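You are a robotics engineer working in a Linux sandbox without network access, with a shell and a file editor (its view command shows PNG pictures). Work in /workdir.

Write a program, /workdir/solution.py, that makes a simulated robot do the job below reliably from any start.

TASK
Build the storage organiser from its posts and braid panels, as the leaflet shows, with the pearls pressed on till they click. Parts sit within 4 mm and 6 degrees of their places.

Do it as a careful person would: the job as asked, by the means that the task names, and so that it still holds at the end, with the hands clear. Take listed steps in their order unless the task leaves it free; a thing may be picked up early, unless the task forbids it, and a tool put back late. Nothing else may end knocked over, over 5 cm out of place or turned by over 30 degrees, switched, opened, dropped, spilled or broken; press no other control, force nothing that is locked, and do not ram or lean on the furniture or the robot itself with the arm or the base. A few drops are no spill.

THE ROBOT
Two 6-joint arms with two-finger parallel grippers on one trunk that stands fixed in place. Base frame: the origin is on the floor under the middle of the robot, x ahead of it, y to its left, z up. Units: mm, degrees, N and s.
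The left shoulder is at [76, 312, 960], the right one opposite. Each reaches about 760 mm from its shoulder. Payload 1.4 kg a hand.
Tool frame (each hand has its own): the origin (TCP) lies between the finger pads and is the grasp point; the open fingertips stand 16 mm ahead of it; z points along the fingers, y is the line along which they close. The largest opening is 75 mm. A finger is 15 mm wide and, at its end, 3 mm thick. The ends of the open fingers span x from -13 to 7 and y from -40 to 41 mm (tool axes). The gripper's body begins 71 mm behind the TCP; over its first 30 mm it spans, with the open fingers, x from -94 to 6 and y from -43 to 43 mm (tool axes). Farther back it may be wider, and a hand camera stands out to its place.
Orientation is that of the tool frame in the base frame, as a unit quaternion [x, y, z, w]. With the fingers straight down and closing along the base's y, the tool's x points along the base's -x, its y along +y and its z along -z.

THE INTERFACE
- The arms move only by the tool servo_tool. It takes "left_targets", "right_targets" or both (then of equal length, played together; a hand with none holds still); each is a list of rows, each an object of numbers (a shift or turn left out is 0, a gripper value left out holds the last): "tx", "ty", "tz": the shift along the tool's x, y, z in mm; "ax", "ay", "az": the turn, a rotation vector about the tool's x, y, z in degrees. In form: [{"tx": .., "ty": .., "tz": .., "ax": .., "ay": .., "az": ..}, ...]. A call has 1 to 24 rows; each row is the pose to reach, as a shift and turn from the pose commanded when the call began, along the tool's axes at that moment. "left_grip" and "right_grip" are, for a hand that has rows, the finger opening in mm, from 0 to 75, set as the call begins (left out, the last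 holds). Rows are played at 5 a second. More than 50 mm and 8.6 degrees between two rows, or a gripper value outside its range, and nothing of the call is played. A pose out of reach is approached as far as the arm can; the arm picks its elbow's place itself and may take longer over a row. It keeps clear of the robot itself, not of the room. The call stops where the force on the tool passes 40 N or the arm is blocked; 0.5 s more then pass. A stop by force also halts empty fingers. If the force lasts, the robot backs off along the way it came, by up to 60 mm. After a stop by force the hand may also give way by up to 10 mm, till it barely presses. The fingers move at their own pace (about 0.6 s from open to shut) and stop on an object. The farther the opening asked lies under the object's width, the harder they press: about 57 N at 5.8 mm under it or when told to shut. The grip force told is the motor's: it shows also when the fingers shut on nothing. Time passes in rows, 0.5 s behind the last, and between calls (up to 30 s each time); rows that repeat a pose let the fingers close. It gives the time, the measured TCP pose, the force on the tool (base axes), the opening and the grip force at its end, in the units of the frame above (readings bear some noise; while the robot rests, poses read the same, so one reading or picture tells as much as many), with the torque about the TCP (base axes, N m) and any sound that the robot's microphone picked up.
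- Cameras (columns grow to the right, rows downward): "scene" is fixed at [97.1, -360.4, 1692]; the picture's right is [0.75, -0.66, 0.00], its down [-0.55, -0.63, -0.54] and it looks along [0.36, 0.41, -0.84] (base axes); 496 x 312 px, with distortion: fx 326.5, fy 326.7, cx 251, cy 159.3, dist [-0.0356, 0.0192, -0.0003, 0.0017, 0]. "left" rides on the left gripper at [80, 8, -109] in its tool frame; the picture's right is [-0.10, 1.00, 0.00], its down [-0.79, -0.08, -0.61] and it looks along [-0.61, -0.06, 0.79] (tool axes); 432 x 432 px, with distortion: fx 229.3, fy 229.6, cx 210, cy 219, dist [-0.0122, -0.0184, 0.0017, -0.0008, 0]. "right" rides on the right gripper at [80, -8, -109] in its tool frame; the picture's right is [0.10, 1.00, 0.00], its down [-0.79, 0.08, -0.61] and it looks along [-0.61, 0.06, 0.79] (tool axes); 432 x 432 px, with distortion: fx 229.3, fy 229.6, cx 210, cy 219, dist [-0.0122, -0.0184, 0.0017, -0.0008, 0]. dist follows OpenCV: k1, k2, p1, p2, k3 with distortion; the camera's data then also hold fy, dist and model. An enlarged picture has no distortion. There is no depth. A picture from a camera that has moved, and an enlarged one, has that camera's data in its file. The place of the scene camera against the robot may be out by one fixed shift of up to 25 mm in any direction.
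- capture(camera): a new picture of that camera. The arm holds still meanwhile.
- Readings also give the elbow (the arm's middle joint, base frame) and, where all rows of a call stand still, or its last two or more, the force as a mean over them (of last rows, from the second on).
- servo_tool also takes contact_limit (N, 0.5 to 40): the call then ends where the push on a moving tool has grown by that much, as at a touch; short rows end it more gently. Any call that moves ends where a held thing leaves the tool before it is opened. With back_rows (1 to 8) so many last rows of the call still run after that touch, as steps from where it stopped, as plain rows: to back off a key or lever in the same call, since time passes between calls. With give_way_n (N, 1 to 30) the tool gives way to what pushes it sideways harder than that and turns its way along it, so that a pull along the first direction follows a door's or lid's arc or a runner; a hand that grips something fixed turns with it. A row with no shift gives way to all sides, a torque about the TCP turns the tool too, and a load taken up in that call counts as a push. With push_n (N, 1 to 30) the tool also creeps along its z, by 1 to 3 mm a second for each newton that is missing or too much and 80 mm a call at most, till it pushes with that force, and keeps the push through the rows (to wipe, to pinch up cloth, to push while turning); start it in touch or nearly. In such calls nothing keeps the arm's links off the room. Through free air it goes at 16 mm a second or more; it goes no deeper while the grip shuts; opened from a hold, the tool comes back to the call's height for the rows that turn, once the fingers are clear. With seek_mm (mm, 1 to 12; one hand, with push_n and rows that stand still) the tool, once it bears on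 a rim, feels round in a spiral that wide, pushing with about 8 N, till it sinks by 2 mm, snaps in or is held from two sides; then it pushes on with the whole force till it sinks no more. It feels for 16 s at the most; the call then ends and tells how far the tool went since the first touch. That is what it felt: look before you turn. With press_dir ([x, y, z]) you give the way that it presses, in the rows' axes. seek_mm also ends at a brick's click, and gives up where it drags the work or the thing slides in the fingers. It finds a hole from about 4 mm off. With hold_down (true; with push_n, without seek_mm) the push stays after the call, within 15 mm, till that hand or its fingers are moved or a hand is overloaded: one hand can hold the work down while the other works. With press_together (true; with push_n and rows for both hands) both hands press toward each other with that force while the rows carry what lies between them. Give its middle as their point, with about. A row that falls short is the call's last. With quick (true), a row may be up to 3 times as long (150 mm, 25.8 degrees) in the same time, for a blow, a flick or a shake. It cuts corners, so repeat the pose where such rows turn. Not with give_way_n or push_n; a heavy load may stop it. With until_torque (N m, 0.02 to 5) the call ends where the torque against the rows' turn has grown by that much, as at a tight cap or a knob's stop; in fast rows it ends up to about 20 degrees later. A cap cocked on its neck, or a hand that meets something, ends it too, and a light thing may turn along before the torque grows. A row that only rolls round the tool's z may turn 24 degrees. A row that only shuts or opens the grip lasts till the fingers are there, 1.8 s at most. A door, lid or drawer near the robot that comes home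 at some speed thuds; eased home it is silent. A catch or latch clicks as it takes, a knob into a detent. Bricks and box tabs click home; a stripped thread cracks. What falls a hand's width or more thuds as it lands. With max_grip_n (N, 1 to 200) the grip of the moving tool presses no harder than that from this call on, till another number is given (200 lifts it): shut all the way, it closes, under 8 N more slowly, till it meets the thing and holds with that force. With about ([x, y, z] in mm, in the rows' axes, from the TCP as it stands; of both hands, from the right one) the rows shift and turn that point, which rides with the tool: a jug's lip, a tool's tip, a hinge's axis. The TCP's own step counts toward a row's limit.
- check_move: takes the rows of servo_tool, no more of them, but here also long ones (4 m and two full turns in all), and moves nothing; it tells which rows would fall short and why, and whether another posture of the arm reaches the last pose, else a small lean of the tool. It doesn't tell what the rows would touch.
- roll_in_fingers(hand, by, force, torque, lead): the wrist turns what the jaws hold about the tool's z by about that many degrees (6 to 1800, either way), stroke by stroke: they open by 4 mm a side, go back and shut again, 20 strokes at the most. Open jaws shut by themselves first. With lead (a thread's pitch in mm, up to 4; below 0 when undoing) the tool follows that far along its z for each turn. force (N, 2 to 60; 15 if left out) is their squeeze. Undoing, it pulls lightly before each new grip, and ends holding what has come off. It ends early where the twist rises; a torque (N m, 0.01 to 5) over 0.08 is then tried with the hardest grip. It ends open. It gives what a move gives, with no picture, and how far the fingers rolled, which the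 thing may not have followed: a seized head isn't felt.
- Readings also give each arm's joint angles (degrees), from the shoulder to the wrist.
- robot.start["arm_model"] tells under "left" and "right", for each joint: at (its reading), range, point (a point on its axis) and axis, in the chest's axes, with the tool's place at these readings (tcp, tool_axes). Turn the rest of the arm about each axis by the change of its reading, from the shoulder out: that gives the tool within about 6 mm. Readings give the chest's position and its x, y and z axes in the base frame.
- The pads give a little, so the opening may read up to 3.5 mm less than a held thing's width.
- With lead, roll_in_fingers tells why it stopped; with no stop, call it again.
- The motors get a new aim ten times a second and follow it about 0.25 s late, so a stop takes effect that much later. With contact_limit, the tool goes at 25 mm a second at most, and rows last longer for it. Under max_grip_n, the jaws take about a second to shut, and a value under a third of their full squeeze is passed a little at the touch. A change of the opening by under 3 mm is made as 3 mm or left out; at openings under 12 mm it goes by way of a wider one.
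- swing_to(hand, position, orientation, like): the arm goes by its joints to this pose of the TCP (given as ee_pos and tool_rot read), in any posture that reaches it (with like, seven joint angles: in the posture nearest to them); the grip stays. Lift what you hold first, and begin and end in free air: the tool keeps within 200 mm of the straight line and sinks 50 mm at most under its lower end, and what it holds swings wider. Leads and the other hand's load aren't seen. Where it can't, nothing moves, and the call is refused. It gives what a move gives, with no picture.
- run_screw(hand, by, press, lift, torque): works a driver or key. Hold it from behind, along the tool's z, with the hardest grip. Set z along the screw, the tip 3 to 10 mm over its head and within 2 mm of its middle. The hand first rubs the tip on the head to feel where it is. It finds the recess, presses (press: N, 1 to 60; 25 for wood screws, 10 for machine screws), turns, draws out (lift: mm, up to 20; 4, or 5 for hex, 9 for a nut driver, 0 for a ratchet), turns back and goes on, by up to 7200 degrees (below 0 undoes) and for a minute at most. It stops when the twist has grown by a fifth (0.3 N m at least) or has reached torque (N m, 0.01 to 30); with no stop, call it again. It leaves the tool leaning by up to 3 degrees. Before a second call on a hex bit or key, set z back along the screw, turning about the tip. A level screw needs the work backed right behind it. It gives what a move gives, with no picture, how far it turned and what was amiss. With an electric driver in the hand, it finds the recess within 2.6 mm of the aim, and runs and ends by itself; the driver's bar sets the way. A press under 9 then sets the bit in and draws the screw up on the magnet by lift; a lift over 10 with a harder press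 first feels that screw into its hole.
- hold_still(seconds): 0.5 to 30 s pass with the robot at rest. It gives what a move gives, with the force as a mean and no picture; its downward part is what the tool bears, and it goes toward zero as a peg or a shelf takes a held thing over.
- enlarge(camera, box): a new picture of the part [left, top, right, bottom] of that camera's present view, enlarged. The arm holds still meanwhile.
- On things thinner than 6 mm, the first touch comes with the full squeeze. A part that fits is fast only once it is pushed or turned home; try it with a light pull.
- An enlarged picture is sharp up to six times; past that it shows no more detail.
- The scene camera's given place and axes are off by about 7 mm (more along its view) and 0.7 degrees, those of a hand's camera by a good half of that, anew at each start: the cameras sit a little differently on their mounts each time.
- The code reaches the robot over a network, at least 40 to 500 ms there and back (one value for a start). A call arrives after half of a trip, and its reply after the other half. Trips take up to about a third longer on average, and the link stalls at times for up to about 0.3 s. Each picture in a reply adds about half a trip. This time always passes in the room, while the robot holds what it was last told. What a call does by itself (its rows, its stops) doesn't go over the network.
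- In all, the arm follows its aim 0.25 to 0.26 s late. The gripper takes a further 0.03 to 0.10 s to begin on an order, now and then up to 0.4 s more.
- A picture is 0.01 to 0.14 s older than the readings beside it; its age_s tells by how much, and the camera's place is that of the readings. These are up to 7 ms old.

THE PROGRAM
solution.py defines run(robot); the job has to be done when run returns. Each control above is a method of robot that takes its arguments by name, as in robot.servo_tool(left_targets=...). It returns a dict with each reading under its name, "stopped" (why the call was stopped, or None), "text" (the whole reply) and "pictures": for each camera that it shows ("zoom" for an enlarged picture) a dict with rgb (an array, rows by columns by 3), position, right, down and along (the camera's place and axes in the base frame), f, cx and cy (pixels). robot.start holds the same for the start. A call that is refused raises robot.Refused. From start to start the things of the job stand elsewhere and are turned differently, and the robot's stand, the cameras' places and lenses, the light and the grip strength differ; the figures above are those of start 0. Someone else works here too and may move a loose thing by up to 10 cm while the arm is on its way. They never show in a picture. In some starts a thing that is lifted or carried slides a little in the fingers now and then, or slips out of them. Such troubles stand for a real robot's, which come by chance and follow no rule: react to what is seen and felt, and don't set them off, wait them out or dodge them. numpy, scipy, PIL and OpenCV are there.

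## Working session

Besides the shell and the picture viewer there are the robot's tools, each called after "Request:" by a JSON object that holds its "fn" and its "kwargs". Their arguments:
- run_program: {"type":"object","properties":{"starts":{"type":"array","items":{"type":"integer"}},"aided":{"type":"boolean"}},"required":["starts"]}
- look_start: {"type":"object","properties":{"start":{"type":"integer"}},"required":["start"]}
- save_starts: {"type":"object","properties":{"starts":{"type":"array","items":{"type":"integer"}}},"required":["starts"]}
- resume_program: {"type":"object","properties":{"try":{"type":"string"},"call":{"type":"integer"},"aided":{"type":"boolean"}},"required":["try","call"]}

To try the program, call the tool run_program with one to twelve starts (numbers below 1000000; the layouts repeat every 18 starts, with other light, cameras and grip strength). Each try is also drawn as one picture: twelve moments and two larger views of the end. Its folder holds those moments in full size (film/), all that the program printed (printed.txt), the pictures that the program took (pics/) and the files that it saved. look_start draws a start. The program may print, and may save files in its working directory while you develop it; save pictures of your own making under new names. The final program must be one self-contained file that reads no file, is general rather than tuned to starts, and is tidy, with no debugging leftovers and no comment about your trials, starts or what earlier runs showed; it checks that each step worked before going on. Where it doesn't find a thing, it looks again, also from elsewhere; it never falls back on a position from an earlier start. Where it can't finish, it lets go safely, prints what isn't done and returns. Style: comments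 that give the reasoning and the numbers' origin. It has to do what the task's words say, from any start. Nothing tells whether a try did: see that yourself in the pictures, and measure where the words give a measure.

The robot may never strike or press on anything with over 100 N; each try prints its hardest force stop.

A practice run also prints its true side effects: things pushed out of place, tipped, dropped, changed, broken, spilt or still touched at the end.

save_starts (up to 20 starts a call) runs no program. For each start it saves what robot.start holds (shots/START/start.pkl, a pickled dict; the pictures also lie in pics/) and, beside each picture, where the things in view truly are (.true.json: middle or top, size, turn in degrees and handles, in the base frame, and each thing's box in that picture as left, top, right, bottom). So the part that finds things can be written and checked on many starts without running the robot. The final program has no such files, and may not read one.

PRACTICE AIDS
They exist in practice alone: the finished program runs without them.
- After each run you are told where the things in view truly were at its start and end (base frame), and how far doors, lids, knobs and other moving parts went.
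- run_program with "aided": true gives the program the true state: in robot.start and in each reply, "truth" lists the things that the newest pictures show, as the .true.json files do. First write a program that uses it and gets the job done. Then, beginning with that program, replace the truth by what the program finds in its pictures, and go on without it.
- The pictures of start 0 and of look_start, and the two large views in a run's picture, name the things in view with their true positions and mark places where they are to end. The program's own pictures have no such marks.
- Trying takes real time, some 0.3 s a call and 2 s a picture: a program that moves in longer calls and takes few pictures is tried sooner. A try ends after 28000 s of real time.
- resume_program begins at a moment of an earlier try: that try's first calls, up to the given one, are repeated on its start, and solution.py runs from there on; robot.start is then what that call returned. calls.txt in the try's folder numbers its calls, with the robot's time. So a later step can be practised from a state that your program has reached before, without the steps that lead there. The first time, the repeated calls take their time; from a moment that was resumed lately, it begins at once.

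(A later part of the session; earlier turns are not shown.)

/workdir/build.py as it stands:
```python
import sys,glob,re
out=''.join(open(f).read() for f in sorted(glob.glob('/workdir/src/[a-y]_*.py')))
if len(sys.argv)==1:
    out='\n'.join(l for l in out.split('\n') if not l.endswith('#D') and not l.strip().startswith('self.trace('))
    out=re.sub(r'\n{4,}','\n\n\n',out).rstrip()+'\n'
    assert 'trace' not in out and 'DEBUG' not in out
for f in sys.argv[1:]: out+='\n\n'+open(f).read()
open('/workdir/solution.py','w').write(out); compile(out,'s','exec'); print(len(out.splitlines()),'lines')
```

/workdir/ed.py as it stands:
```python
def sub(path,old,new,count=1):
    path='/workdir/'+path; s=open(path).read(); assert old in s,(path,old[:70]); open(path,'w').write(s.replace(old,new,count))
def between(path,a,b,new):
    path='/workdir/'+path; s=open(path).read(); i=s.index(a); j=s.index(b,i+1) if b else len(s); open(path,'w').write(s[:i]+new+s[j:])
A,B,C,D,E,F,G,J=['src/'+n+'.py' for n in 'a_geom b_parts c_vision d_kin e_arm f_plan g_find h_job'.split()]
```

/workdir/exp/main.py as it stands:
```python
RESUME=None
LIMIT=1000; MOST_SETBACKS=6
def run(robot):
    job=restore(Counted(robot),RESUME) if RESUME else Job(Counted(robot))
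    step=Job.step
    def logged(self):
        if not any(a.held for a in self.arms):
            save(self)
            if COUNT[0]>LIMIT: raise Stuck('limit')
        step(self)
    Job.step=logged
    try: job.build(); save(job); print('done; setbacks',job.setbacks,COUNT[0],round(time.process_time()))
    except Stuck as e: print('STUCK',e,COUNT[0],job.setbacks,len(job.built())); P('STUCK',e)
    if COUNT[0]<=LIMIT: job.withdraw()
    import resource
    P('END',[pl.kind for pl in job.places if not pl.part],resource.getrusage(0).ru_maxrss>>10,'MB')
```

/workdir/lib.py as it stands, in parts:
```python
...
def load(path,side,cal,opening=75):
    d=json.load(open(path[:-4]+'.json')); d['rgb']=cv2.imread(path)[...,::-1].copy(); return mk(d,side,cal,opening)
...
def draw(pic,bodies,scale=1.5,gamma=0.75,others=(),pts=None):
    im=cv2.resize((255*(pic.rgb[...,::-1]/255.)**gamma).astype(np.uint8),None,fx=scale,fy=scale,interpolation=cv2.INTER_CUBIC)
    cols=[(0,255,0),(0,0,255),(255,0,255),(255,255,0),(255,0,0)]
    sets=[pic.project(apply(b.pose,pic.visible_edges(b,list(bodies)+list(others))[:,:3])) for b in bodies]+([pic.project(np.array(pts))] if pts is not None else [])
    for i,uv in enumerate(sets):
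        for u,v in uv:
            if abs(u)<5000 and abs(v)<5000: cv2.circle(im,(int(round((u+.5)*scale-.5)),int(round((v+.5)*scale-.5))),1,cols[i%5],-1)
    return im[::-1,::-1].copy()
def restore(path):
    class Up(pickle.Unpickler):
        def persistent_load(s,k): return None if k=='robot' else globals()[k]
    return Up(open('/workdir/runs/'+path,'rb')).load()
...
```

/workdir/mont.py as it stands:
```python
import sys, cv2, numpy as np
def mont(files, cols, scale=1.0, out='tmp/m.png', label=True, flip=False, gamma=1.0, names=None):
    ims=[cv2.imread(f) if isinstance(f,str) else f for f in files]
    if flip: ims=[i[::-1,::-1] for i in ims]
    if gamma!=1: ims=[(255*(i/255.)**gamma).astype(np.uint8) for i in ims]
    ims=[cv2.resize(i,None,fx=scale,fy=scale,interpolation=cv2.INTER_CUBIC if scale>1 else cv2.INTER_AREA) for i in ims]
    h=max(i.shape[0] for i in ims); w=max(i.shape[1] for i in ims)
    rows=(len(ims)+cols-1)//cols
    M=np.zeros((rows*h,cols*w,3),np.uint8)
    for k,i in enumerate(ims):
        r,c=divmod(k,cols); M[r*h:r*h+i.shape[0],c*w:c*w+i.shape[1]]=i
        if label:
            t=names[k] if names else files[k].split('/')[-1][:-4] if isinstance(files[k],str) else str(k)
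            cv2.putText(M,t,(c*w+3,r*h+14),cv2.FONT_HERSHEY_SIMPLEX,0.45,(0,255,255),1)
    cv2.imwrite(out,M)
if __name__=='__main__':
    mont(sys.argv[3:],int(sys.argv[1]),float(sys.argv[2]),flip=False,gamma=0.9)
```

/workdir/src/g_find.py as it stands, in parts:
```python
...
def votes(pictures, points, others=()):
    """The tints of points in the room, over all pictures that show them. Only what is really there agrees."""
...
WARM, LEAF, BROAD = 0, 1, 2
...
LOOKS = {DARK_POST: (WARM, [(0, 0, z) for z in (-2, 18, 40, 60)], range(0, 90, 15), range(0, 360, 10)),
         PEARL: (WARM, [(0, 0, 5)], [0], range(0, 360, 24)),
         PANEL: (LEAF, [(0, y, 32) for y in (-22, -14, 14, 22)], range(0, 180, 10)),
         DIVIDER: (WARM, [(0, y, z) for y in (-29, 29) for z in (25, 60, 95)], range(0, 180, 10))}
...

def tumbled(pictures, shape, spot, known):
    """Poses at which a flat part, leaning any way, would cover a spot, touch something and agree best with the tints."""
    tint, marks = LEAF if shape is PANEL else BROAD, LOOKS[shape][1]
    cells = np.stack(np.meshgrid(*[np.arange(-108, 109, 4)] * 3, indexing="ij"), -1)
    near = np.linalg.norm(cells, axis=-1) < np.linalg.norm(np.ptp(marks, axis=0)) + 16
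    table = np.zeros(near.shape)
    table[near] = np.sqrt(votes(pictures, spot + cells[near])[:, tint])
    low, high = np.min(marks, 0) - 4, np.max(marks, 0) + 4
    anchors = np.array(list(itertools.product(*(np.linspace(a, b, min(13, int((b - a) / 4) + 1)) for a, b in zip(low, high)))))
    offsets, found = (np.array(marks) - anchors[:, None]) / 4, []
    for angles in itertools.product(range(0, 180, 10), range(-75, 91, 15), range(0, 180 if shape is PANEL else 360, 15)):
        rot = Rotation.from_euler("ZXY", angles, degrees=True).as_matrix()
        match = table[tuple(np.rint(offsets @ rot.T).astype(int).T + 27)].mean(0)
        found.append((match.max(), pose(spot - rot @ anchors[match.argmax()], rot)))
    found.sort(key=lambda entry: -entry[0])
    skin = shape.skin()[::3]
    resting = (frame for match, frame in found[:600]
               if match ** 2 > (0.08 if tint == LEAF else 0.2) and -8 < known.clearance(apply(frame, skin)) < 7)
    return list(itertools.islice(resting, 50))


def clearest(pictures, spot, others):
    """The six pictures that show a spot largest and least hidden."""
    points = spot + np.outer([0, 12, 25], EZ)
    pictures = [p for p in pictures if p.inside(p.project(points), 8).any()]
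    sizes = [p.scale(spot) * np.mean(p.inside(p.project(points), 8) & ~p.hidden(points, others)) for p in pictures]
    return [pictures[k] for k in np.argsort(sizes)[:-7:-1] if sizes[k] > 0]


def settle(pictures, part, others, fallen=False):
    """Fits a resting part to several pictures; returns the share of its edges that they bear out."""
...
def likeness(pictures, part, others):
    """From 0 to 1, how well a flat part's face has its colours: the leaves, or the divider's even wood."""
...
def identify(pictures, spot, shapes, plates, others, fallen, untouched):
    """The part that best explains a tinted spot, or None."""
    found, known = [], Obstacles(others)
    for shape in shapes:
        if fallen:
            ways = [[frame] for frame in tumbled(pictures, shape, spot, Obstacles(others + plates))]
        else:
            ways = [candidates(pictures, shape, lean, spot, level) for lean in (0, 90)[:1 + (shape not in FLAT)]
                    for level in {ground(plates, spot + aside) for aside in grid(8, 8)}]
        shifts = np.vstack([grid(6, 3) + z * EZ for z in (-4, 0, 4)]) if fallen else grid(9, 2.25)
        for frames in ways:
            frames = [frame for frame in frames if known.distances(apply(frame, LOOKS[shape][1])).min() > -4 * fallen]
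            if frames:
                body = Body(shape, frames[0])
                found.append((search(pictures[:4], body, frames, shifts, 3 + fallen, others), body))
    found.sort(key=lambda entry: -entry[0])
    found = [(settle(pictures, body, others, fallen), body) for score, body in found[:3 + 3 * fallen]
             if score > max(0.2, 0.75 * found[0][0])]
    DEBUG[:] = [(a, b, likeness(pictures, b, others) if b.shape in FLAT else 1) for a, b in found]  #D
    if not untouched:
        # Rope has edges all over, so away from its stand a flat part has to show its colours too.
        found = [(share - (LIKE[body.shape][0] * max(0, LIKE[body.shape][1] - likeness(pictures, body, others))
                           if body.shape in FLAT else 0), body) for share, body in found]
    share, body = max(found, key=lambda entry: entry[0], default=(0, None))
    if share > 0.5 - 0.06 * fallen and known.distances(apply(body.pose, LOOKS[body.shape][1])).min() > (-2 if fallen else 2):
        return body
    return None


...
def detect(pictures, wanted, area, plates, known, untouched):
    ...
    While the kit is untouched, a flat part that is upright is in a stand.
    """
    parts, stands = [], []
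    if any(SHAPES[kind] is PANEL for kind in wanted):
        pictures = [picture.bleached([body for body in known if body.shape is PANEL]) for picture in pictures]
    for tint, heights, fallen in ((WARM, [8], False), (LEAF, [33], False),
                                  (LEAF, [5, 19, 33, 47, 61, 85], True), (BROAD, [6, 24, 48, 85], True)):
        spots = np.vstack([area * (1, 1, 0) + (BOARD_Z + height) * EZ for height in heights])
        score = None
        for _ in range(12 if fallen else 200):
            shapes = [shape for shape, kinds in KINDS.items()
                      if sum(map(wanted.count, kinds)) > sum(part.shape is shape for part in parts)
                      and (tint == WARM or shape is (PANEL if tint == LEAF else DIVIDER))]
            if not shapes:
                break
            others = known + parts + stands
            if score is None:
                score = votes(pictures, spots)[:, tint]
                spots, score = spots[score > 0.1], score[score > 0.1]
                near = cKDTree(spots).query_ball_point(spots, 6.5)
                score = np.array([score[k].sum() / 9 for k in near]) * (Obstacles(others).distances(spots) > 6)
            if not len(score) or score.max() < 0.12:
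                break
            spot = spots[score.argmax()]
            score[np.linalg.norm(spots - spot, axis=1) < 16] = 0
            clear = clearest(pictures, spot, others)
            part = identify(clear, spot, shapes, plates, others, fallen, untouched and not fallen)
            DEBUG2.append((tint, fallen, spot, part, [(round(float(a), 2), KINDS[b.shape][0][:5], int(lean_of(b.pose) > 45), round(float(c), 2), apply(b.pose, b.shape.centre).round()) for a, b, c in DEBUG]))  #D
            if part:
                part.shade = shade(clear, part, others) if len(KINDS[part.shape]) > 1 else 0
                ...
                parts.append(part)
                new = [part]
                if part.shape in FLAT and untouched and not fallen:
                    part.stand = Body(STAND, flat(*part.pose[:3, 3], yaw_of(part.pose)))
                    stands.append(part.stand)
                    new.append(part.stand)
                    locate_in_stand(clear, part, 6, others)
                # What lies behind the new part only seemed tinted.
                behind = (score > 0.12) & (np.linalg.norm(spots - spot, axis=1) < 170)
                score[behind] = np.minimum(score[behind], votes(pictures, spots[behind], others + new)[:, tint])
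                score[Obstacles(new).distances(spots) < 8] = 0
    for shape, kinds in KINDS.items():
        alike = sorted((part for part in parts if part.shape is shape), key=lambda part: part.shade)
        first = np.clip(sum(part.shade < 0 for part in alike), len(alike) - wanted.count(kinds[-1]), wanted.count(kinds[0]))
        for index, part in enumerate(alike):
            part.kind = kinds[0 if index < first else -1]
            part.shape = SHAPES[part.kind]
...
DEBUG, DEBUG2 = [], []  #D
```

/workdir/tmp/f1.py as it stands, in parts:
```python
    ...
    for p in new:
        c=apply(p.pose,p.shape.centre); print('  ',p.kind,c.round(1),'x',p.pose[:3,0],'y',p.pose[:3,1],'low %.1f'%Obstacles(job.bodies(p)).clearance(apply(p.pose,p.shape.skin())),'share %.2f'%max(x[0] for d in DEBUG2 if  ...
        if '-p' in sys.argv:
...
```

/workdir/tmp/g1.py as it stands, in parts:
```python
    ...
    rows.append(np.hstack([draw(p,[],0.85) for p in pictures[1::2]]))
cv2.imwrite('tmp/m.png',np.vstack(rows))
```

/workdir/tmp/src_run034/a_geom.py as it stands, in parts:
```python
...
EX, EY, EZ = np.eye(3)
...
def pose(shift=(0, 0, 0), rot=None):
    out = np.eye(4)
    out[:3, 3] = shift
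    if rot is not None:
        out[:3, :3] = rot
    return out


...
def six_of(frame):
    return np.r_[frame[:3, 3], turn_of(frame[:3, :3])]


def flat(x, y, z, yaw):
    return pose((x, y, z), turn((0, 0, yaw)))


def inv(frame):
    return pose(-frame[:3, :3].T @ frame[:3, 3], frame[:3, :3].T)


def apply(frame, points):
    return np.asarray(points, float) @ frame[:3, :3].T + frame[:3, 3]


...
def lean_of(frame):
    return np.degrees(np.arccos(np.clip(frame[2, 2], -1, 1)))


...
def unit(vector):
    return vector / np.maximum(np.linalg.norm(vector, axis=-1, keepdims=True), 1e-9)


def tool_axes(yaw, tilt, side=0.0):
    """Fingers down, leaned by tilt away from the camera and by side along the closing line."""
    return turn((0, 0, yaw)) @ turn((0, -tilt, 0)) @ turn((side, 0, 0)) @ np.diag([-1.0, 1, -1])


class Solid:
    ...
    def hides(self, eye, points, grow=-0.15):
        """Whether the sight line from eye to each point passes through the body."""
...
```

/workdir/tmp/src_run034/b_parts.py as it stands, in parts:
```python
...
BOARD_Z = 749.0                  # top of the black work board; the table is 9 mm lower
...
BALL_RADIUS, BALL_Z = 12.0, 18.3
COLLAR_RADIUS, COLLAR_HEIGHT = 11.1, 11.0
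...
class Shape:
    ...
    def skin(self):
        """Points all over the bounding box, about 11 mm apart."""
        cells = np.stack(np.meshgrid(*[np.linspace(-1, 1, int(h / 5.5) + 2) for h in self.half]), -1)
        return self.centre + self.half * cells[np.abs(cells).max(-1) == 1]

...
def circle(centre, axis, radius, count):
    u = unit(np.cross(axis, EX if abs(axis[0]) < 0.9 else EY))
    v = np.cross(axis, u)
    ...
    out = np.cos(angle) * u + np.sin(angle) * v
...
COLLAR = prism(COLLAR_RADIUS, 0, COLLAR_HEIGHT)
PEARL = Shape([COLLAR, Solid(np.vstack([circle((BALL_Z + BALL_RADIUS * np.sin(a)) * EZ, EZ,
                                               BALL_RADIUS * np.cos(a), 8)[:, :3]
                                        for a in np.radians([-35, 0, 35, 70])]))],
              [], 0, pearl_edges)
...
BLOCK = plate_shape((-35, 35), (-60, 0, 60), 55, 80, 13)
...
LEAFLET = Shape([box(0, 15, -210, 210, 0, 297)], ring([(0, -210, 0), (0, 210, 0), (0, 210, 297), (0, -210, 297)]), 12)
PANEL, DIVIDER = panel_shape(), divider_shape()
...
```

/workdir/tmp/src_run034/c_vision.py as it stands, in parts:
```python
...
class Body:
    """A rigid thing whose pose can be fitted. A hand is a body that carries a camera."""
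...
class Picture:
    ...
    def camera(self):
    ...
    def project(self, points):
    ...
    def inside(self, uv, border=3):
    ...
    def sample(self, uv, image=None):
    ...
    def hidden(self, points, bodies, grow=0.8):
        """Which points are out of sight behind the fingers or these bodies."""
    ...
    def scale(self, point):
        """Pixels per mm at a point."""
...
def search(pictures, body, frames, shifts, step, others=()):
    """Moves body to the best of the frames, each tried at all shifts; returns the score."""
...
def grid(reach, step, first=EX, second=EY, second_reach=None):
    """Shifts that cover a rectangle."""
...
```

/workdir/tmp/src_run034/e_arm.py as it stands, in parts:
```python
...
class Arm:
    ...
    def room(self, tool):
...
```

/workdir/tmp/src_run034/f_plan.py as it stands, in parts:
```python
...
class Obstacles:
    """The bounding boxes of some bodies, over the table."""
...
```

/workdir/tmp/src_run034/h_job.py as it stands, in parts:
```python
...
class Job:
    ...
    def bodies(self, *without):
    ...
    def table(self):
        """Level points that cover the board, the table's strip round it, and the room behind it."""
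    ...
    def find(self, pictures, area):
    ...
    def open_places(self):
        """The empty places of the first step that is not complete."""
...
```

```bash
cd /workdir; python3 - <<'E'
from ed import *
sub(G,"def tumbled(pictures, shape, spot, known):","def tumbled(pictures, shape, spot, plates, others):")
sub(G,"table[near] = np.sqrt(votes(pictures, spot + cells[near])[:, tint])","table[near] = np.sqrt(votes(pictures, spot + cells[near], others)[:, tint])")
sub(G,"    skin = shape.skin()[::3]\n","    skin, known = shape.skin()[::3], Obstacles(others + plates)\n")
sub(G,"tumbled(pictures, shape, spot, Obstacles(others + plates))","tumbled(pictures, shape, spot, plates, others)")
sub(G,"score = votes(pictures, spots)[:, tint]\n","score = votes(pictures, spots, others if fallen else ())[:, tint]\n")
E
python3 build.py exp/common.py exp/main.py; (timeout 560 python3 tmp/fb.py 034_start38/find571 034_start47/find484 032_start1/find172 032_start0/find115  033_start0/find206 > tmp/fb0.txt 2>&1 &  timeout 560 python3 tmp/fb.py 034_start40/find475 034_start36/find378 033_start8/find208 033_start3/find165 033_start3/find116 > tmp/fb1.txt 2>&1; wait); cat tmp/fb0.txt tmp/fb1.txt | cut -c1-150
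```

```text
2663 lines
34_start38/find571   red p  9s want in ['T'] out [] true [(0.67, 0.38)] false [(0.35, 0.28), (0.44, 0.22)]
34_start47/find484   green 15s want in [] out [] true [(0.35, 0.13)] false [(0.37, 0.0), (0.35, 0.0)]
32_start1/find172    divid 312s none in [] out [] true [] false [(0.47, 0.76), (0.45, 0.78)]
32_start0/find115    red p  7s want in ['T'] out [] true [(0.71, 0.8)] false [(0.35, 0.47), (0.27, 0.44)]
33_start0/find206    divid 10s want in ['T'] out [] true [(0.54, 0.94)] false [(0.27, 0.95), (0.23, 0.95)]
34_start40/find475   red p  7s want in [] out [] true [] false [(0.43, 0.16), (0.43, 0.16)]
34_start36/find378   red p  1s want in ['T'] out [] true [(0.68, 0.34)] false []
33_start8/find208    divid 292s want in [] out ['F'] true [] false [(0.48, 0.92), (0.45, 0.91)]
33_start3/find165    red p 41s none in [] out [] true [] false [(0.41, 0.65), (0.41, 0.62)]
33_start3/find116    red p  6s want in ['T'] out [] true [(0.51, 0.82)] false [(0.28, 0.66)]
```

```bash
cd /workdir; cat > tmp/a2.py <<'E'
from lib import *
import sys
for a,c in (('034_start40/find475',(436,95,780)),('034_start47/find484',(407,-63,780))):
    job,pictures,area=restore(a+'.pkl'); [vars(p).pop('tints',0) for p in pictures]; DEBUG2.clear()
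    job.find(pictures,area)
    for d in DEBUG2: print(d[0],d[1],d[2].round(),d[4][:2])
    others=job.bodies(job.board); c=np.array(c,float)
    b=Body(PANEL,np.eye(4)); clear=clearest(pictures,c,others)
    s=search(clear[:4],b,[flat(c[0],c[1],749,y) for y in range(0,180,5)],grid(16,2),2,others)
    print(a,s,six_of(b.pose).round(),settle(clear,b,others,True),six_of(b.pose).round(),likeness(clear,b,others))
    pts=apply(b.pose,LOOKS[PANEL][1]); print(votes(pictures,pts,others)[:,1].round(2))
    for p in pictures: print(p.hidden(pts,others).astype(int),p.sample(p.project(pts),p.tints)[:,1].round(),p.sample(p.project(pts)).round().tolist())
    cv2.imwrite('tmp/m%s.png'%a[9:11],np.hstack([draw(p,[b],0.85) for p in pictures[1::2]]))
cv2.imwrite('tmp/m.png',np.vstack([cv2.imread('tmp/m40.png'),cv2.imread('tmp/m47.png')]))
E
timeout 300 python3 tmp/a2.py | cut -c1-200
```

```text
0 False [432. -51. 757.] []
0 False [324. -52. 757.] []
0 False [328. -68. 757.] []
0 False [436. -95. 757.] []
0 False [436. -67. 757.] []
0 False [420. -75. 757.] []
0 False [420. -91. 757.] []
0 False [416. -47. 757.] []
0 False [288.  24. 757.] []
0 False [332. -84. 757.] []
0 False [280.   8. 757.] []
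0 False [600. 281. 757.] []
0 False [600. -75. 757.] []
1 True [288. 268. 754.] [(0.34, 'green', 1, 0.16, array([286., 241., 777.])), (0.35, 'green', 1, 0.16, array([286., 234., 776.]))]
034_start40/find475 0.3617746032764097 [434.  95. 749.   0.   0.   0.] 0.37598736176935227 [438.  91. 745.  -1.  -1.  -1.] 0.03861414392789205
[0.   0.   0.03 0.17]
[0 0 0 0] [0. 0. 0. 0.] [[250.0, 251.0, 248.0], [255.0, 255.0, 255.0], [181.0, 166.0, 140.0], [90.0, 70.0, 50.0]]
[0 0 0 0] [0. 0. 0. 0.] [[198.0, 203.0, 201.0], [201.0, 207.0, 205.0], [153.0, 132.0, 97.0], [45.0, 30.0, 16.0]]
[1 1 0 0] [  0.   0. 111. 175.] [[26.0, 15.0, 6.0], [9.0, 5.0, 1.0], [20.0, 8.0, 3.0], [24.0, 7.0, 2.0]]
[1 1 0 0] [  0.   0. 146. 245.] [[20.0, 10.0, 5.0], [3.0, 2.0, 1.0], [20.0, 8.0, 4.0], [24.0, 4.0, 2.0]]
[0 1 0 0] [ 10.   0. 129. 173.] [[25.0, 13.0, 7.0], [43.0, 25.0, 13.0], [11.0, 2.0, 0.0], [19.0, 4.0, 2.0]]
[0 1 0 0] [157.   0. 223. 225.] [[14.0, 3.0, 1.0], [32.0, 19.0, 10.0], [13.0, 1.0, 0.0], [17.0, 3.0, 2.0]]
[1 1 0 0] [0. 0. 0. 0.] [[19.0, 9.0, 3.0], [21.0, 13.0, 7.0], [24.0, 18.0, 11.0], [33.0, 28.0, 21.0]]
[1 1 0 0] [0. 0. 0. 0.] [[6.0, 3.0, 1.0], [20.0, 11.0, 5.0], [37.0, 31.0, 23.0], [36.0, 28.0, 19.0]]
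0 False [ 510. -181.  757.] []
0 False [ 602. -229.  757.] []
0 False [567. -65. 757.] []
0 False [443. 199. 757.] []
0 False [315. 207. 757.] []
0 False [451. 235. 757.] []
0 False [567. -85. 757.] []
0 False [ 566. -109.  757.] []
0 False [471. 139. 757.] []
0 False [447. 183. 757.] []
0 False [ 566. -213.  757.] []
0 False [287. 171. 757.] []
0 False [ 450. -165.  757.] []
0 False [327. 219. 757.] []
0 False [459. 195. 757.] []
034_start47/find484 0.25209753390373896 [405. -59. 749.   0.   0. 135.] 0.344 [408. -61. 752.  -8.   4. 134.] 0.13427475
[0.   0.   0.16 0.02]
[1 1 1 0] [ 0. 62. 18. 55.] [[49.0, 34.0, 19.0], [105.0, 98.0, 88.0], [88.0, 75.0, 47.0], [87.0, 77.0, 60.0]]
[1 1 1 0] [  0. 120. 164. 172.] [[37.0, 27.0, 15.0], [165.0, 165.0, 156.0], [34.0, 33.0, 17.0], [75.0, 70.0, 52.0]]
[1 0 0 0] [  0.  62. 122.   0.] [[26.0, 13.0, 3.0], [9.0, 9.0, 1.0], [51.0, 47.0, 33.0], [93.0, 86.0, 72.0]]
[1 0 0 0] [  0. 183. 225.   0.] [[24.0, 12.0, 1.0], [3.0, 7.0, 2.0], [3.0, 17.0, 2.0], [59.0, 54.0, 38.0]]
[0 0 0 0] [0. 0. 0. 0.] [[5.0, 6.0, 2.0], [13.0, 13.0, 9.0], [88.0, 84.0, 68.0], [43.0, 38.0, 26.0]]
[0 0 0 0] [17.  0.  0.  0.] [[8.0, 8.0, 4.0], [11.0, 10.0, 4.0], [70.0, 61.0, 47.0], [55.0, 48.0, 38.0]]
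[1 1 0 0] [ 0.  0. 44.  0.] [[124.0, 89.0, 54.0], [46.0, 30.0, 18.0], [102.0, 97.0, 79.0], [127.0, 118.0, 97.0]]
[1 1 0 0] [  0.   0. 165.  39.] [[54.0, 32.0, 16.0], [56.0, 35.0, 19.0], [26.0, 28.0, 13.0], [88.0, 79.0, 64.0]]
```

View /workdir/tmp/m.png

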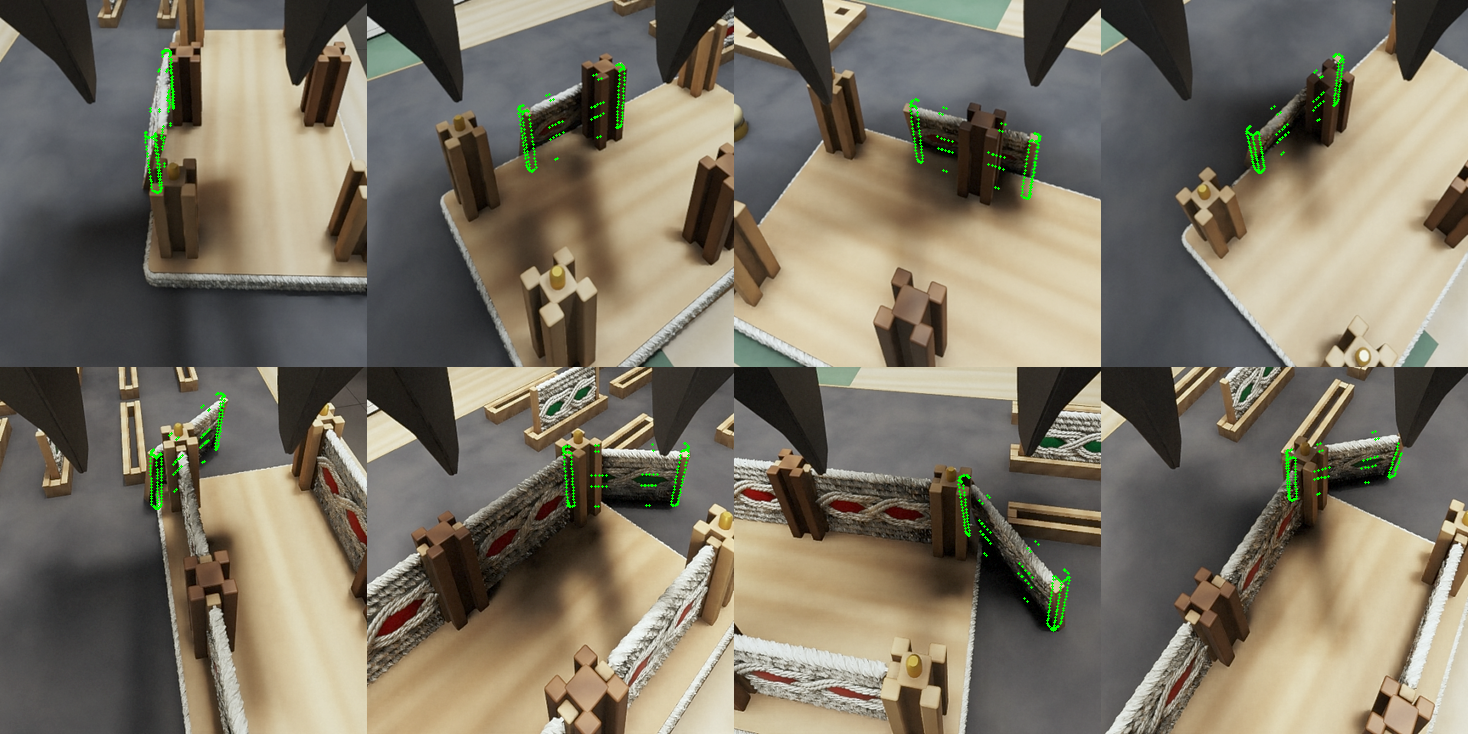

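```bash
cd /workdir; python3 - <<'E'
from ed import *
sub(G,"if match ** 2 > (0.08 if tint == LEAF else 0.2) and","if match ** 2 > (0.015 if tint == LEAF else 0.2) and")
sub(G,"""        score = None
""","""        # Leaves are rare enough that one clear sight of a fallen panel's is worth following up.
        score, least = None, 0.03 if fallen and tint == LEAF else 0.12
""")
sub(G,"spots, score = spots[score > 0.1], score[score > 0.1]","spots, score = spots[score > 0.8 * least], score[score > 0.8 * least]")
sub(G,"score.max() < 0.12:","score.max() < least:")
sub(G,"behind = (score > 0.12)","behind = (score > least)")
E
python3 build.py exp/common.py exp/main.py; (timeout 560 python3 tmp/fb.py 034_start38/find571 034_start47/find484  032_start0/find115  032_start3/find116 032_start1/find118 > tmp/fb0.txt 2>&1 &  timeout 560 python3 tmp/fb.py 034_start40/find475 034_start36/find378 033_start3/find165 033_start3/find116 033_start14/find188 > tmp/fb1.txt 2>&1; wait); cat tmp/fb0.txt tmp/fb1.txt | cut -c1-150
```

```text
2664 lines
34_start38/find571   red p 10s want in ['T'] out [] true [(0.67, 0.38)] false [(0.35, 0.28), (0.44, 0.22)]
34_start47/find484   green 51s want in [] out [] true [(0.42, 0.3)] false [(0.38, 0.23), (0.37, 0.23)]
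32_start0/find115    red p  8s want in ['T'] out [] true [(0.71, 0.8)] false [(0.35, 0.47), (0.27, 0.44)]
32_start3/find116    red p 18s none in [] out [] true [] false [(0.42, 0.0), (0.41, 0.0)]
32_start1/find118    red p 15s none in [] out [] true [] false [(0.24, 0.08), (0.32, 0.0)]
34_start40/find475   red p 44s want in [] out [] true [] false [(0.43, 0.16), (0.43, 0.16)]
34_start36/find378   red p  1s want in ['T'] out [] true [(0.68, 0.34)] false []
33_start3/find165    red p 66s none in [] out [] true [] false [(0.41, 0.65), (0.41, 0.62)]
33_start3/find116    red p  8s want in ['T'] out [] true [(0.51, 0.82)] false [(0.28, 0.66)]
33_start14/find188   red p 47s none in [] out [] true [] false [(0.3, 0.23), (0.32, 0.21)]
```

```bash
cd /workdir; grep -E "INJECT|TROUBLE|LOST|STUCK|gone|found \[\(|PLAN pearl" runs/034_start39/log.txt | tail -n +2 | cut -c1-170; ls runs/034_start39/find* | xargs -n1 basename | tr '\n' ' '; echo; grep -E "TROUBLE|LOST|STUCK|gone|found \[\(|PLAN pearl" runs/034_start43/log.txt | tail -n +2 | cut -c1-170;  ls runs/034_start43/find* | xargs -n1 basename | tr '\n' ' '
```

```text
   112 PLAN pearl [407. 231. 760.] 87 left set_down cost 52 tilt 19 skew 0 [433. 371.] 23
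   272 PLAN pearl [659. 400. 760.] 90 left set_down cost 32 tilt 35 skew 0 [388. 281.] 23
   288 PLAN pearl [468. 486. 758.] 89 left set_down cost 33 tilt 45 skew 0 [493. 506.] 23
   301 TROUBLE the left arm did not get there: stopped in row 4 (left hand): the held thing left the tool; the commanded pose is now the measured one
   302 LOST pearl [491.4 500.3 791.2]
   328 gone pearl [432.7 370.7 763.8]
   328 found [('pearl', [431.0, 370.0, 764.0], 0)] ['pearl']
   378 found [('pearl', [516.0, 93.0, 764.0], 0)] []
   428 found [('pearl', [664.0, -207.0, 761.0], 89)] []
   428 PLAN pearl [414. 457. 761.] 87 left set_down cost 55 tilt 19 skew 15 [388. 491.] 23
   442 PLAN pearl [ 664. -207.  761.] 89 right set_down cost 92 tilt 45 skew 0 [ 375. -124.] 23
   446 TROUBLE the pearl is not where it was
   INJECT 473 red panel [482.9  93.1 868.8]
   475 TROUBLE injected
   476 LOST red panel [470.2 122.2 913.3]
   488 found [('red panel', [542.0, 79.0, 754.0], 89)] []
   685 TROUBLE the divider slipped from the fingers
   686 LOST divider [ 634.5 -221.3  862.7]
   701 gone pearl [ 664.3 -206.6  760.7]
   701 found [('divider', [631.0, -239.0, 803.0], 1)] ['pearl']
   701 found [('pearl', [471.0, -7.0, 777.0], 89)] []
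   751 gone pearl [386.2 280.1 764.6]
   751 found [('pearl', [386.0, 278.0, 766.0], 0)] ['pearl']
   800 found [('pearl', [553.0, -152.0, 768.0], 90)] []
   800 PLAN pearl [ 553. -152.  768.] 90 right set_down cost 35 tilt 45 skew 0 [ 375. -124.] 23
   805 TROUBLE the pearl is not where it was
   820 gone pearl [ 553.4 -151.8  767.8]
   820 found [('pearl', [659.0, -264.0, 752.0], 89)] []
   820 PLAN pearl [ 659. -264.  752.] 89 right set_down cost 95 tilt 45 skew 0 [ 375. -124.] 23
   824 TROUBLE the pearl is not where it was
   843 TROUBLE the right arm did not get there: stopped in row 4 (right hand): the held thing left the tool; the commanded pose is now the measured one
STUCK the right arm did not get there: stopped in row 4 (right hand): the held thing left the tool; the commanded pose is now the measured one
find316.pkl find328.pkl find340.pkl find353.pkl find365.pkl find378.pkl find391.pkl find404.pkl find416.pkl find428.pkl find488.pkl find701.pkl find713.pkl find726.pkl find738.pkl find751.pkl find763.pkl find776.pkl find788.pkl find800.pkl find820.pkl 
   103 found [('red panel', [291.0, -385.0, 781.0], 1)] []
   288 PLAN pearl [522. 193. 760.] 87 left set_down cost 66 tilt 25 skew 0 [437. 357.] 23
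   297 TROUBLE the left arm did not get there: stopped in row 3 (left hand): the held thing left the tool; the commanded pose is now the measured one
   315 gone pearl [523.6 193.5 760.1]
   315 found [('pearl', [678.0, 267.0, 751.0], 88)] []
   315 PLAN pearl [366. 226. 759.] 87 left set_down cost 84 tilt 20 skew 0 [437. 357.] 23
   323 TROUBLE the left arm did not get there: stopped in row 1 (left hand): the held thing left the tool; the commanded pose is now the measured one
   324 LOST pearl [366.6 228.  828.9]
   338 found [('pearl', [350.0, 229.0, 761.0], 87)] []
   338 PLAN pearl [350. 229. 761.] 87 left set_down cost 40 tilt 25 skew 0 [437. 357.] 23
   352 PLAN pearl [285. 309. 758.] 88 left set_down cost 98 tilt 0 skew 0 [352. 371.] 23
   366 PLAN pearl [344. 355. 761.] 88 left set_down cost 26 tilt 45 skew 0 [347. 357.] 23
   379 PLAN pearl [678. 267. 751.] 88 left set_down cost 117 tilt 45 skew 15 [323. 161.] 23
   395 PLAN pearl [314. 148. 761.] 88 left set_down cost 29 tilt 35 skew 0 [318. 147.] 23
   566 TROUBLE injected
   567 LOST green panel [ 408.  -206.1  903.6]
   580 found [('green panel', [364.0, -216.0, 767.0], 89)] []
   618 TROUBLE the green panel sticks in its grooves
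   705 PLAN pearl [436. 355. 764.] 0 left press_pearl cost 13 tilt 10 skew 0 [ 50. 100.] 23
   731 PLAN pearl [319. 143. 764.] 0 left press_pearl cost 14 tilt 10 skew 0 [-50. 100.] 23
   756 PLAN pearl [346. 359. 764.] 0 left press_pearl cost 20 tilt 29 skew 0 [ -50. -100.] 23
   780 PLAN pearl [431. 109. 761.] 89 left set_down cost 105 tilt 25 skew 0 [382. 371.] 30
   795 PLAN pearl [373. 356. 761.] 89 left set_down cost 19 tilt 45 skew 0 [437. 357.] 23
   806 TROUBLE the left arm did not get there: stopped in row 4 (left hand): the held thing left the tool; the commanded pose is now the measured one
   807 LOST pearl [435.7 359.5 797.7]
   821 found [('pearl', [444.0, 352.0, 764.0], 0)] []
   821 PLAN pearl [444. 352. 764.] 0 left set_down cost 60 tilt 19 skew 0 [437. 357.] 23
   831 PLAN pearl [434. 357. 764.] 0 left set_down cost 60 tilt 19 skew 0 [437. 357.] 23
   842 PLAN pearl [434. 356. 764.] 0 left set_down cost 60 tilt 19 skew 0 [437. 357.] 23
   853 PLAN pearl [434. 358. 764.] 0 left set_down cost 60 tilt 19 skew 0 [437. 357.] 23
   864 PLAN pearl [434. 356. 764.] 0 left set_down cost 60 tilt 19 skew 0 [437. 357.] 23
   875 PLAN pearl [434. 357. 764.] 0 left set_down cost 60 tilt 19 skew 0 [437. 357.] 23
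   886 PLAN pearl [434. 357. 764.] 0 left set_down cost 60 tilt 19 skew 0 [437. 357.] 23
   897 PLAN pearl [434. 357. 764.] 0 left set_down cost 60 tilt 19 skew 0 [437. 357.] 23
STUCK no grasp takes the next part on
find103.pkl find315.pkl find338.pkl find580.pkl find821.pkl 
```

```bash
cd /workdir; cat > tmp/a3.py <<'E'
from lib import *
import sys
cv2.setNumThreads(1)
tiles=[]
def feats(pictures,b,others):
    out=[]
    for p in pictures:
        eye=apply(inv(b.pose),p.camera[:3,3]); to=unit(eye-BALL_Z*EZ)
        ball=np.vstack([circle(BALL_Z*EZ+to*np.sqrt(144-r*r),to,r,8)[:,:3] for r in (4,8.5)]); ball=ball[(ball[:,2]>13)&~COLLAR.hides(eye,ball,1)]
        col=np.vstack([circle(z*EZ,EZ,COLLAR_RADIUS,16)[:,:3] for z in (3,8)]); col=col[(unit(eye-col)[:,:2]*col[:,:2]).sum(1)>3]
        col=np.r_[col,circle(0*EZ,EZ,7.5,8)[:,:3]] if eye[2]<-30 else col
        r=[]
        for pts in (ball,col):
            pts=apply(b.pose,pts); ok=p.inside(p.project(pts))&~p.hidden(pts,others) if len(pts) else []
            r.append(p.sample(p.project(pts[ok])) if np.any(ok) else np.zeros((0,3)))
        out.append(r)
    return [np.vstack([o[k] for o in out]) for k in (0,1)]
for a in sys.argv[1:]:
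    job,pictures,area=restore(a+'.pkl'); [vars(p).pop('tints',0) for p in pictures]; DEBUG2.clear()
    cs=[]
    for p in pictures[1::2]:
        d=p.camera[:3,:3]@np.r_[(np.array(p.rgb.shape[1::-1])/2-p.centre)/p.focal,1]; cs.append(p.camera[:3,3]+d*(BOARD_Z-p.camera[2,3])/d[2])
    centre=np.median(cs,0); dist=np.abs(job.table()-centre).max(1)
    old=[p for p in job.loose if p.shape is PEARL and np.linalg.norm(p.pose[:3,3]-centre)<200]
    new=job.find(pictures,job.table()[dist<240])
    for b in old+[p for p in new if p.shape is PEARL]:
        others=job.bodies(b); c=apply(b.pose,b.shape.centre); clear=clearest(pictures,c,others)
        if not clear: continue
        search(clear[:3], b, [b.pose], grid(9, 1.5), 1.5, others); s=settle(clear,b,others); ball,col=feats(clear,b,others)
        lg=lambda x:-np.diff(np.log(x+10))
        print(a[-13:],'new' if b in new else 'old',c.round(),int(lean_of(b.pose)),'share %.2f'%s,'ball',np.median(ball,0).round(),np.percentile(lg(ball).sum(1),(25,75)).round(2).tolist() if len(ball) else '','collar',np.median(col,0).round(),np.median(lg(col),0).round(2).tolist())
        p=clear[0]; u,v=p.project(c); h=30*p.scale(c); im=cv2.getRectSubPix(p.rgb,(int(2*h),int(2*h)),(float(u),float(v))); tiles.append(cv2.resize(im,(100,100))[::-1,::-1,::-1])
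while len(tiles)%12: tiles.append(np.zeros((100,100,3),np.uint8))
cv2.imwrite('tmp/m%s.png'%sys.argv[1][-3:],np.vstack([np.hstack(tiles[i:i+12]) for i in range(0,len(tiles),12)]))
E
(timeout 560 python3 tmp/a3.py 034_start39/find{328,378,428,701,751,800,820} > tmp/fb0.txt 2>&1 & timeout 560 python3 tmp/a3.py 034_start43/find{315,338,821} 034_start46/find{326,281,596} 034_start47/find{582,606} > tmp/fb1.txt 2>&1; wait); cat tmp/fb0.txt tmp/fb1.txt | tr -s ' '; python3 -c "
import cv2,numpy as np
cv2.imwrite('tmp/m.png',np.vstack([cv2.imread('tmp/m328.png'),cv2.imread('tmp/m315.png')]))"
```

```text
art39/find328 old [414. 457. 761.] 87 share 0.74 ball [115. 104. 68.] [0.31, 0.42] collar [78. 62. 21.] [0.20000000298023224, 0.7400000095367432]
art39/find328 old [388. 278. 762.] 0 share 0.34 ball [212. 210. 182.] [0.1, 0.25] collar [45. 38. 17.] [0.1599999964237213, 0.5]
art39/find328 old [431. 370. 764.] 0 share 0.63 ball [203. 198. 164.] [0.15, 0.25] collar [52. 45. 21.] [0.1599999964237213, 0.5299999713897705]
art39/find378 new [516. 93. 764.] 0 share 0.00 ball [130. 140. 150.] [-0.13, -0.12] collar [128. 137. 146.] [-0.06, -0.06]
art39/find751 old [431. 370. 763.] 0 share 0.59 ball [207. 205. 176.] [0.12, 0.23] collar [53. 43. 19.] [0.17000000178813934, 0.5600000023841858]
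art39/find751 old [386. 278. 766.] 0 share 0.67 ball [152. 142. 102.] [0.24, 0.41] collar [21. 17. 8.] [0.14, 0.44]
art39/find800 new [ 553. -152. 768.] 90 share 0.50 ball [140. 125. 98.] [0.19, 0.55] collar [156. 138. 110.] [0.09000000357627869, 0.1599999964237213]
art43/find315 old [366. 226. 759.] 87 share 0.69 ball [210. 198. 154.] [0.26, 0.4] collar [164. 130. 52.] [0.20999999344348907, 0.7400000095367432]
art43/find315 old [434. 108. 759.] 88 share 0.66 ball [226. 213. 166.] [0.21, 0.4] collar [208. 182. 77.] [0.14000000059604645, 0.7300000190734863]
art43/find315 new [678. 267. 751.] 87 share 0.72 ball [210. 194. 143.] [0.3, 0.46] collar [165. 127. 44.] [0.23999999463558197, 0.8700000047683716]
art43/find338 old [285. 309. 758.] 88 share 0.70 ball [214. 200. 154.] [0.25, 0.39] collar [190. 152. 52.] [0.20000000298023224, 0.8399999737739563]
art43/find338 old [431. 109. 761.] 90 share 0.54 ball [224. 207. 159.] [0.19, 0.42] collar [221. 191. 88.] [0.12999999523162842, 0.6899999976158142]
art43/find338 new [350. 229. 761.] 87 share 0.76 ball [192. 175. 126.] [0.26, 0.57] collar [180. 140. 50.] [0.20000000298023224, 0.8399999737739563]
art43/find821 new [444. 352. 764.] 0 share 0.65 ball [184. 164. 113.] [0.31, 0.51] collar [48. 35. 14.] [0.27000001072883606, 0.699999988079071]
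art46/find326 old [438. 297. 761.] 87 share 0.61 ball [216. 193. 147.] [0.26, 0.41] collar [148. 115. 39.] [0.25999999046325684, 0.8100000023841858]
art46/find326 old [264. 158. 761.] 87 share 0.76 ball [220. 196. 145.] [0.34, 0.47] collar [186. 141. 52.] [0.25, 0.8799999952316284]
art46/find326 new [404. 170. 761.] 87 share 0.71 ball [164. 138. 90.] [0.45, 0.63] collar [162. 118. 40.] [0.2800000011920929, 0.8700000047683716]
art46/find281 old [438. 297. 761.] 86 share 0.66 ball [236. 213. 166.] [0.23, 0.38] collar [171. 129. 53.] [0.23999999463558197, 0.7799999713897705]
art46/find281 old [263. 158. 761.] 87 share 0.81 ball [208. 183. 126.] [0.33, 0.67] collar [198. 154. 60.] [0.2199999988079071, 0.8500000238418579]
art46/find281 old [357. 140. 758.] 87 share 0.61 ball [218. 194. 146.] [0.29, 0.51] collar [194. 152. 60.] [0.2199999988079071, 0.7799999713897705]
art46/find596 old [361. 173. 765.] 0 share 0.50 ball [200. 176. 121.] [0.38, 0.53] collar [33. 23. 11.] [0.25, 0.46]
art47/find582 old [403. 403. 764.] 0 share 0.49 ball [214. 212. 173.] [0.14, 0.29] collar [80. 56. 20.] [0.30000001192092896, 0.7300000190734863]
art47/find582 old [394. 284. 765.] 0 share 0.71 ball [136. 121. 77.] [0.43, 0.58] collar [21. 14. 6.] [0.20000000298023224, 0.4699999988079071]
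art47/find606 old [380. 492. 764.] 0 share 0.64 ball [112. 94. 58.] [0.41, 0.59] collar [20. 14. 4.] [0.20000000298023224, 0.5099999904632568]
art47/find606 old [394. 284. 765.] 1 share 0.63 ball [221. 222. 188.] [0.11, 0.25] collar [43. 32. 17.] [0.23, 0.48]
art47/find606 old [393. 401. 765.] 0 share 0.16 ball [184. 172. 122.] [0.24, 0.49] collar [48. 34. 12.] [0.25999999046325684, 0.6499999761581421]
```

View /workdir/tmp/m.png

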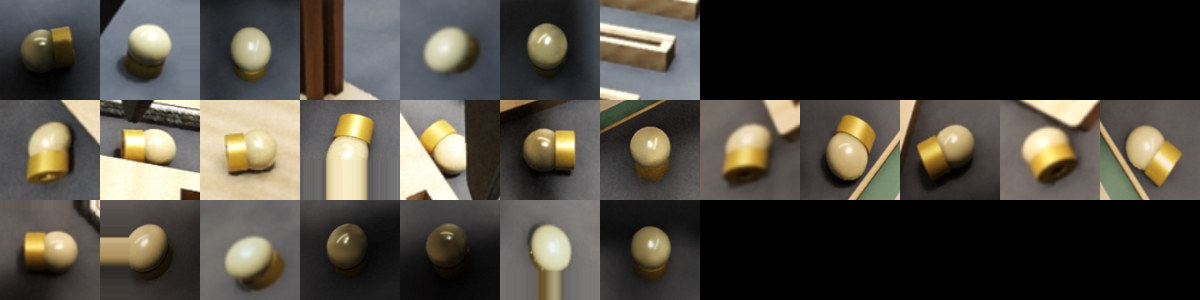

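```bash
cd /workdir; ls runs/034_start39/ | grep -v -E "^d0|state|find"; ls runs/034_start39/film | head -20; python3 - <<'E'
from lib import *
import glob
for s in (36,37,39,43):
    f=sorted(glob.glob('runs/034_start%d/state*.pkl'%s),key=lambda f:int(f.split('state')[1][:-4]))[1]
    job=restore(f[5:]); print(s,six_of(job.board.pose).round(),[ (b.pose[:3,3].round()) for b in job.fixtures if b.shape in (LEAFLET,BLOCK)])
E
```

```text
calls.txt
film
film.png
log.txt
pics
printed.txt
solution.py
00_0s.png
01_42s.png
02_76s.png
03_159s.png
04_256s.png
05_395s.png
06_554s.png
07_787s.png
08_999s.png
09_1231s.png
10_1440s.png
11_1703s.png
36 [459.   3. 749.   0.   0.  -0.] [array([536., 251., 762.]), array([751., 125., 745.])]
37 [456. 100. 749.   0.   0.  -0.] [array([537., 349., 762.]), array([752.,  10., 744.])]
39 [509. 101. 749.   0.   0.   0.] [array([587., 350., 762.]), array([750., 123., 746.])]
43 [363. -48. 749.   0.   0.   0.] [array([442., 202., 762.]), array([642., -40., 746.])]
```

View /workdir/start0/pics/000_scene.png

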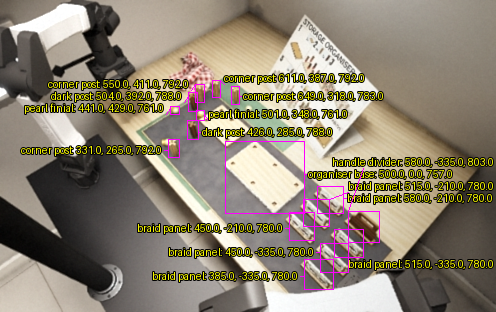

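```bash
cd /workdir; cat > tmp/a4.py <<'E'
from lib import *
import json
d=json.load(open('start0/pics/000_scene.json')); 
for uv in ((165,22),(100,110),(440,235),(235,12)):
    r=np.array(d['right'])*(uv[0]-d['cx'])/d['f']+np.array(d['down'])*(uv[1]-d['cy'])/d['f']+d['along']; p=np.array(d['position']); print(uv,(p+r*(740-p[2])/r[2]).round())
job=restore('034_start43/state821.pkl'); print(six_of(job.base.pose).round())
pl=job.open_places(); print([(job.base.pose@p.frame)[:3,3].round() for p in pl])
for arm in job.arms:
  for tilt in range(10,60,5):
    best=max((arm.room(pose(apply(job.base.pose@pl[0].frame,21*EZ),tool_axes(y,tilt))),y) for y in range(-90,90,10)); print(arm.name,tilt,round(best[0],1),best[1],end='; ')
  print()
E
timeout 100 python3 tmp/a4.py; grep -E "PLAN pearl.*press" runs/028_start7/log.txt runs/030_start*/log.txt | awk '{print $(NF-9),$(NF-8),$(NF-7),$(NF-6),$(NF-5),$(NF-4),$(NF-3),$(NF-2),$(NF-1)}' | grep -- "50. -100" | sort | uniq -c | sort -k1nr | head -30
```

```text
(165, 22) [712. 963. 740.]
(100, 110) [217. 658. 740.]
(440, 235) [ 754. -478.  740.]
(235, 12) [1015.  804.  740.]
[409. -47. 766.  -0.   0.  -0.]
[array([ 459., -147.,  832.])]
left 10 -6.2 -90; left 15 -6.2 10; left 20 -6.2 10; left 25 -6.2 20; left 30 -6.2 20; left 35 5.7 -50; left 40 14.0 -50; left 45 19.6 -50; left 50 24.1 -50; left 55 27.8 -50; 
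right 10 26.3 -20; right 15 30.0 20; right 20 33.7 20; right 25 37.2 20; right 30 40.5 20; right 35 43.6 20; right 40 46.6 20; right 45 49.4 20; right 50 49.2 50; right 55 46.9 -10; 
```

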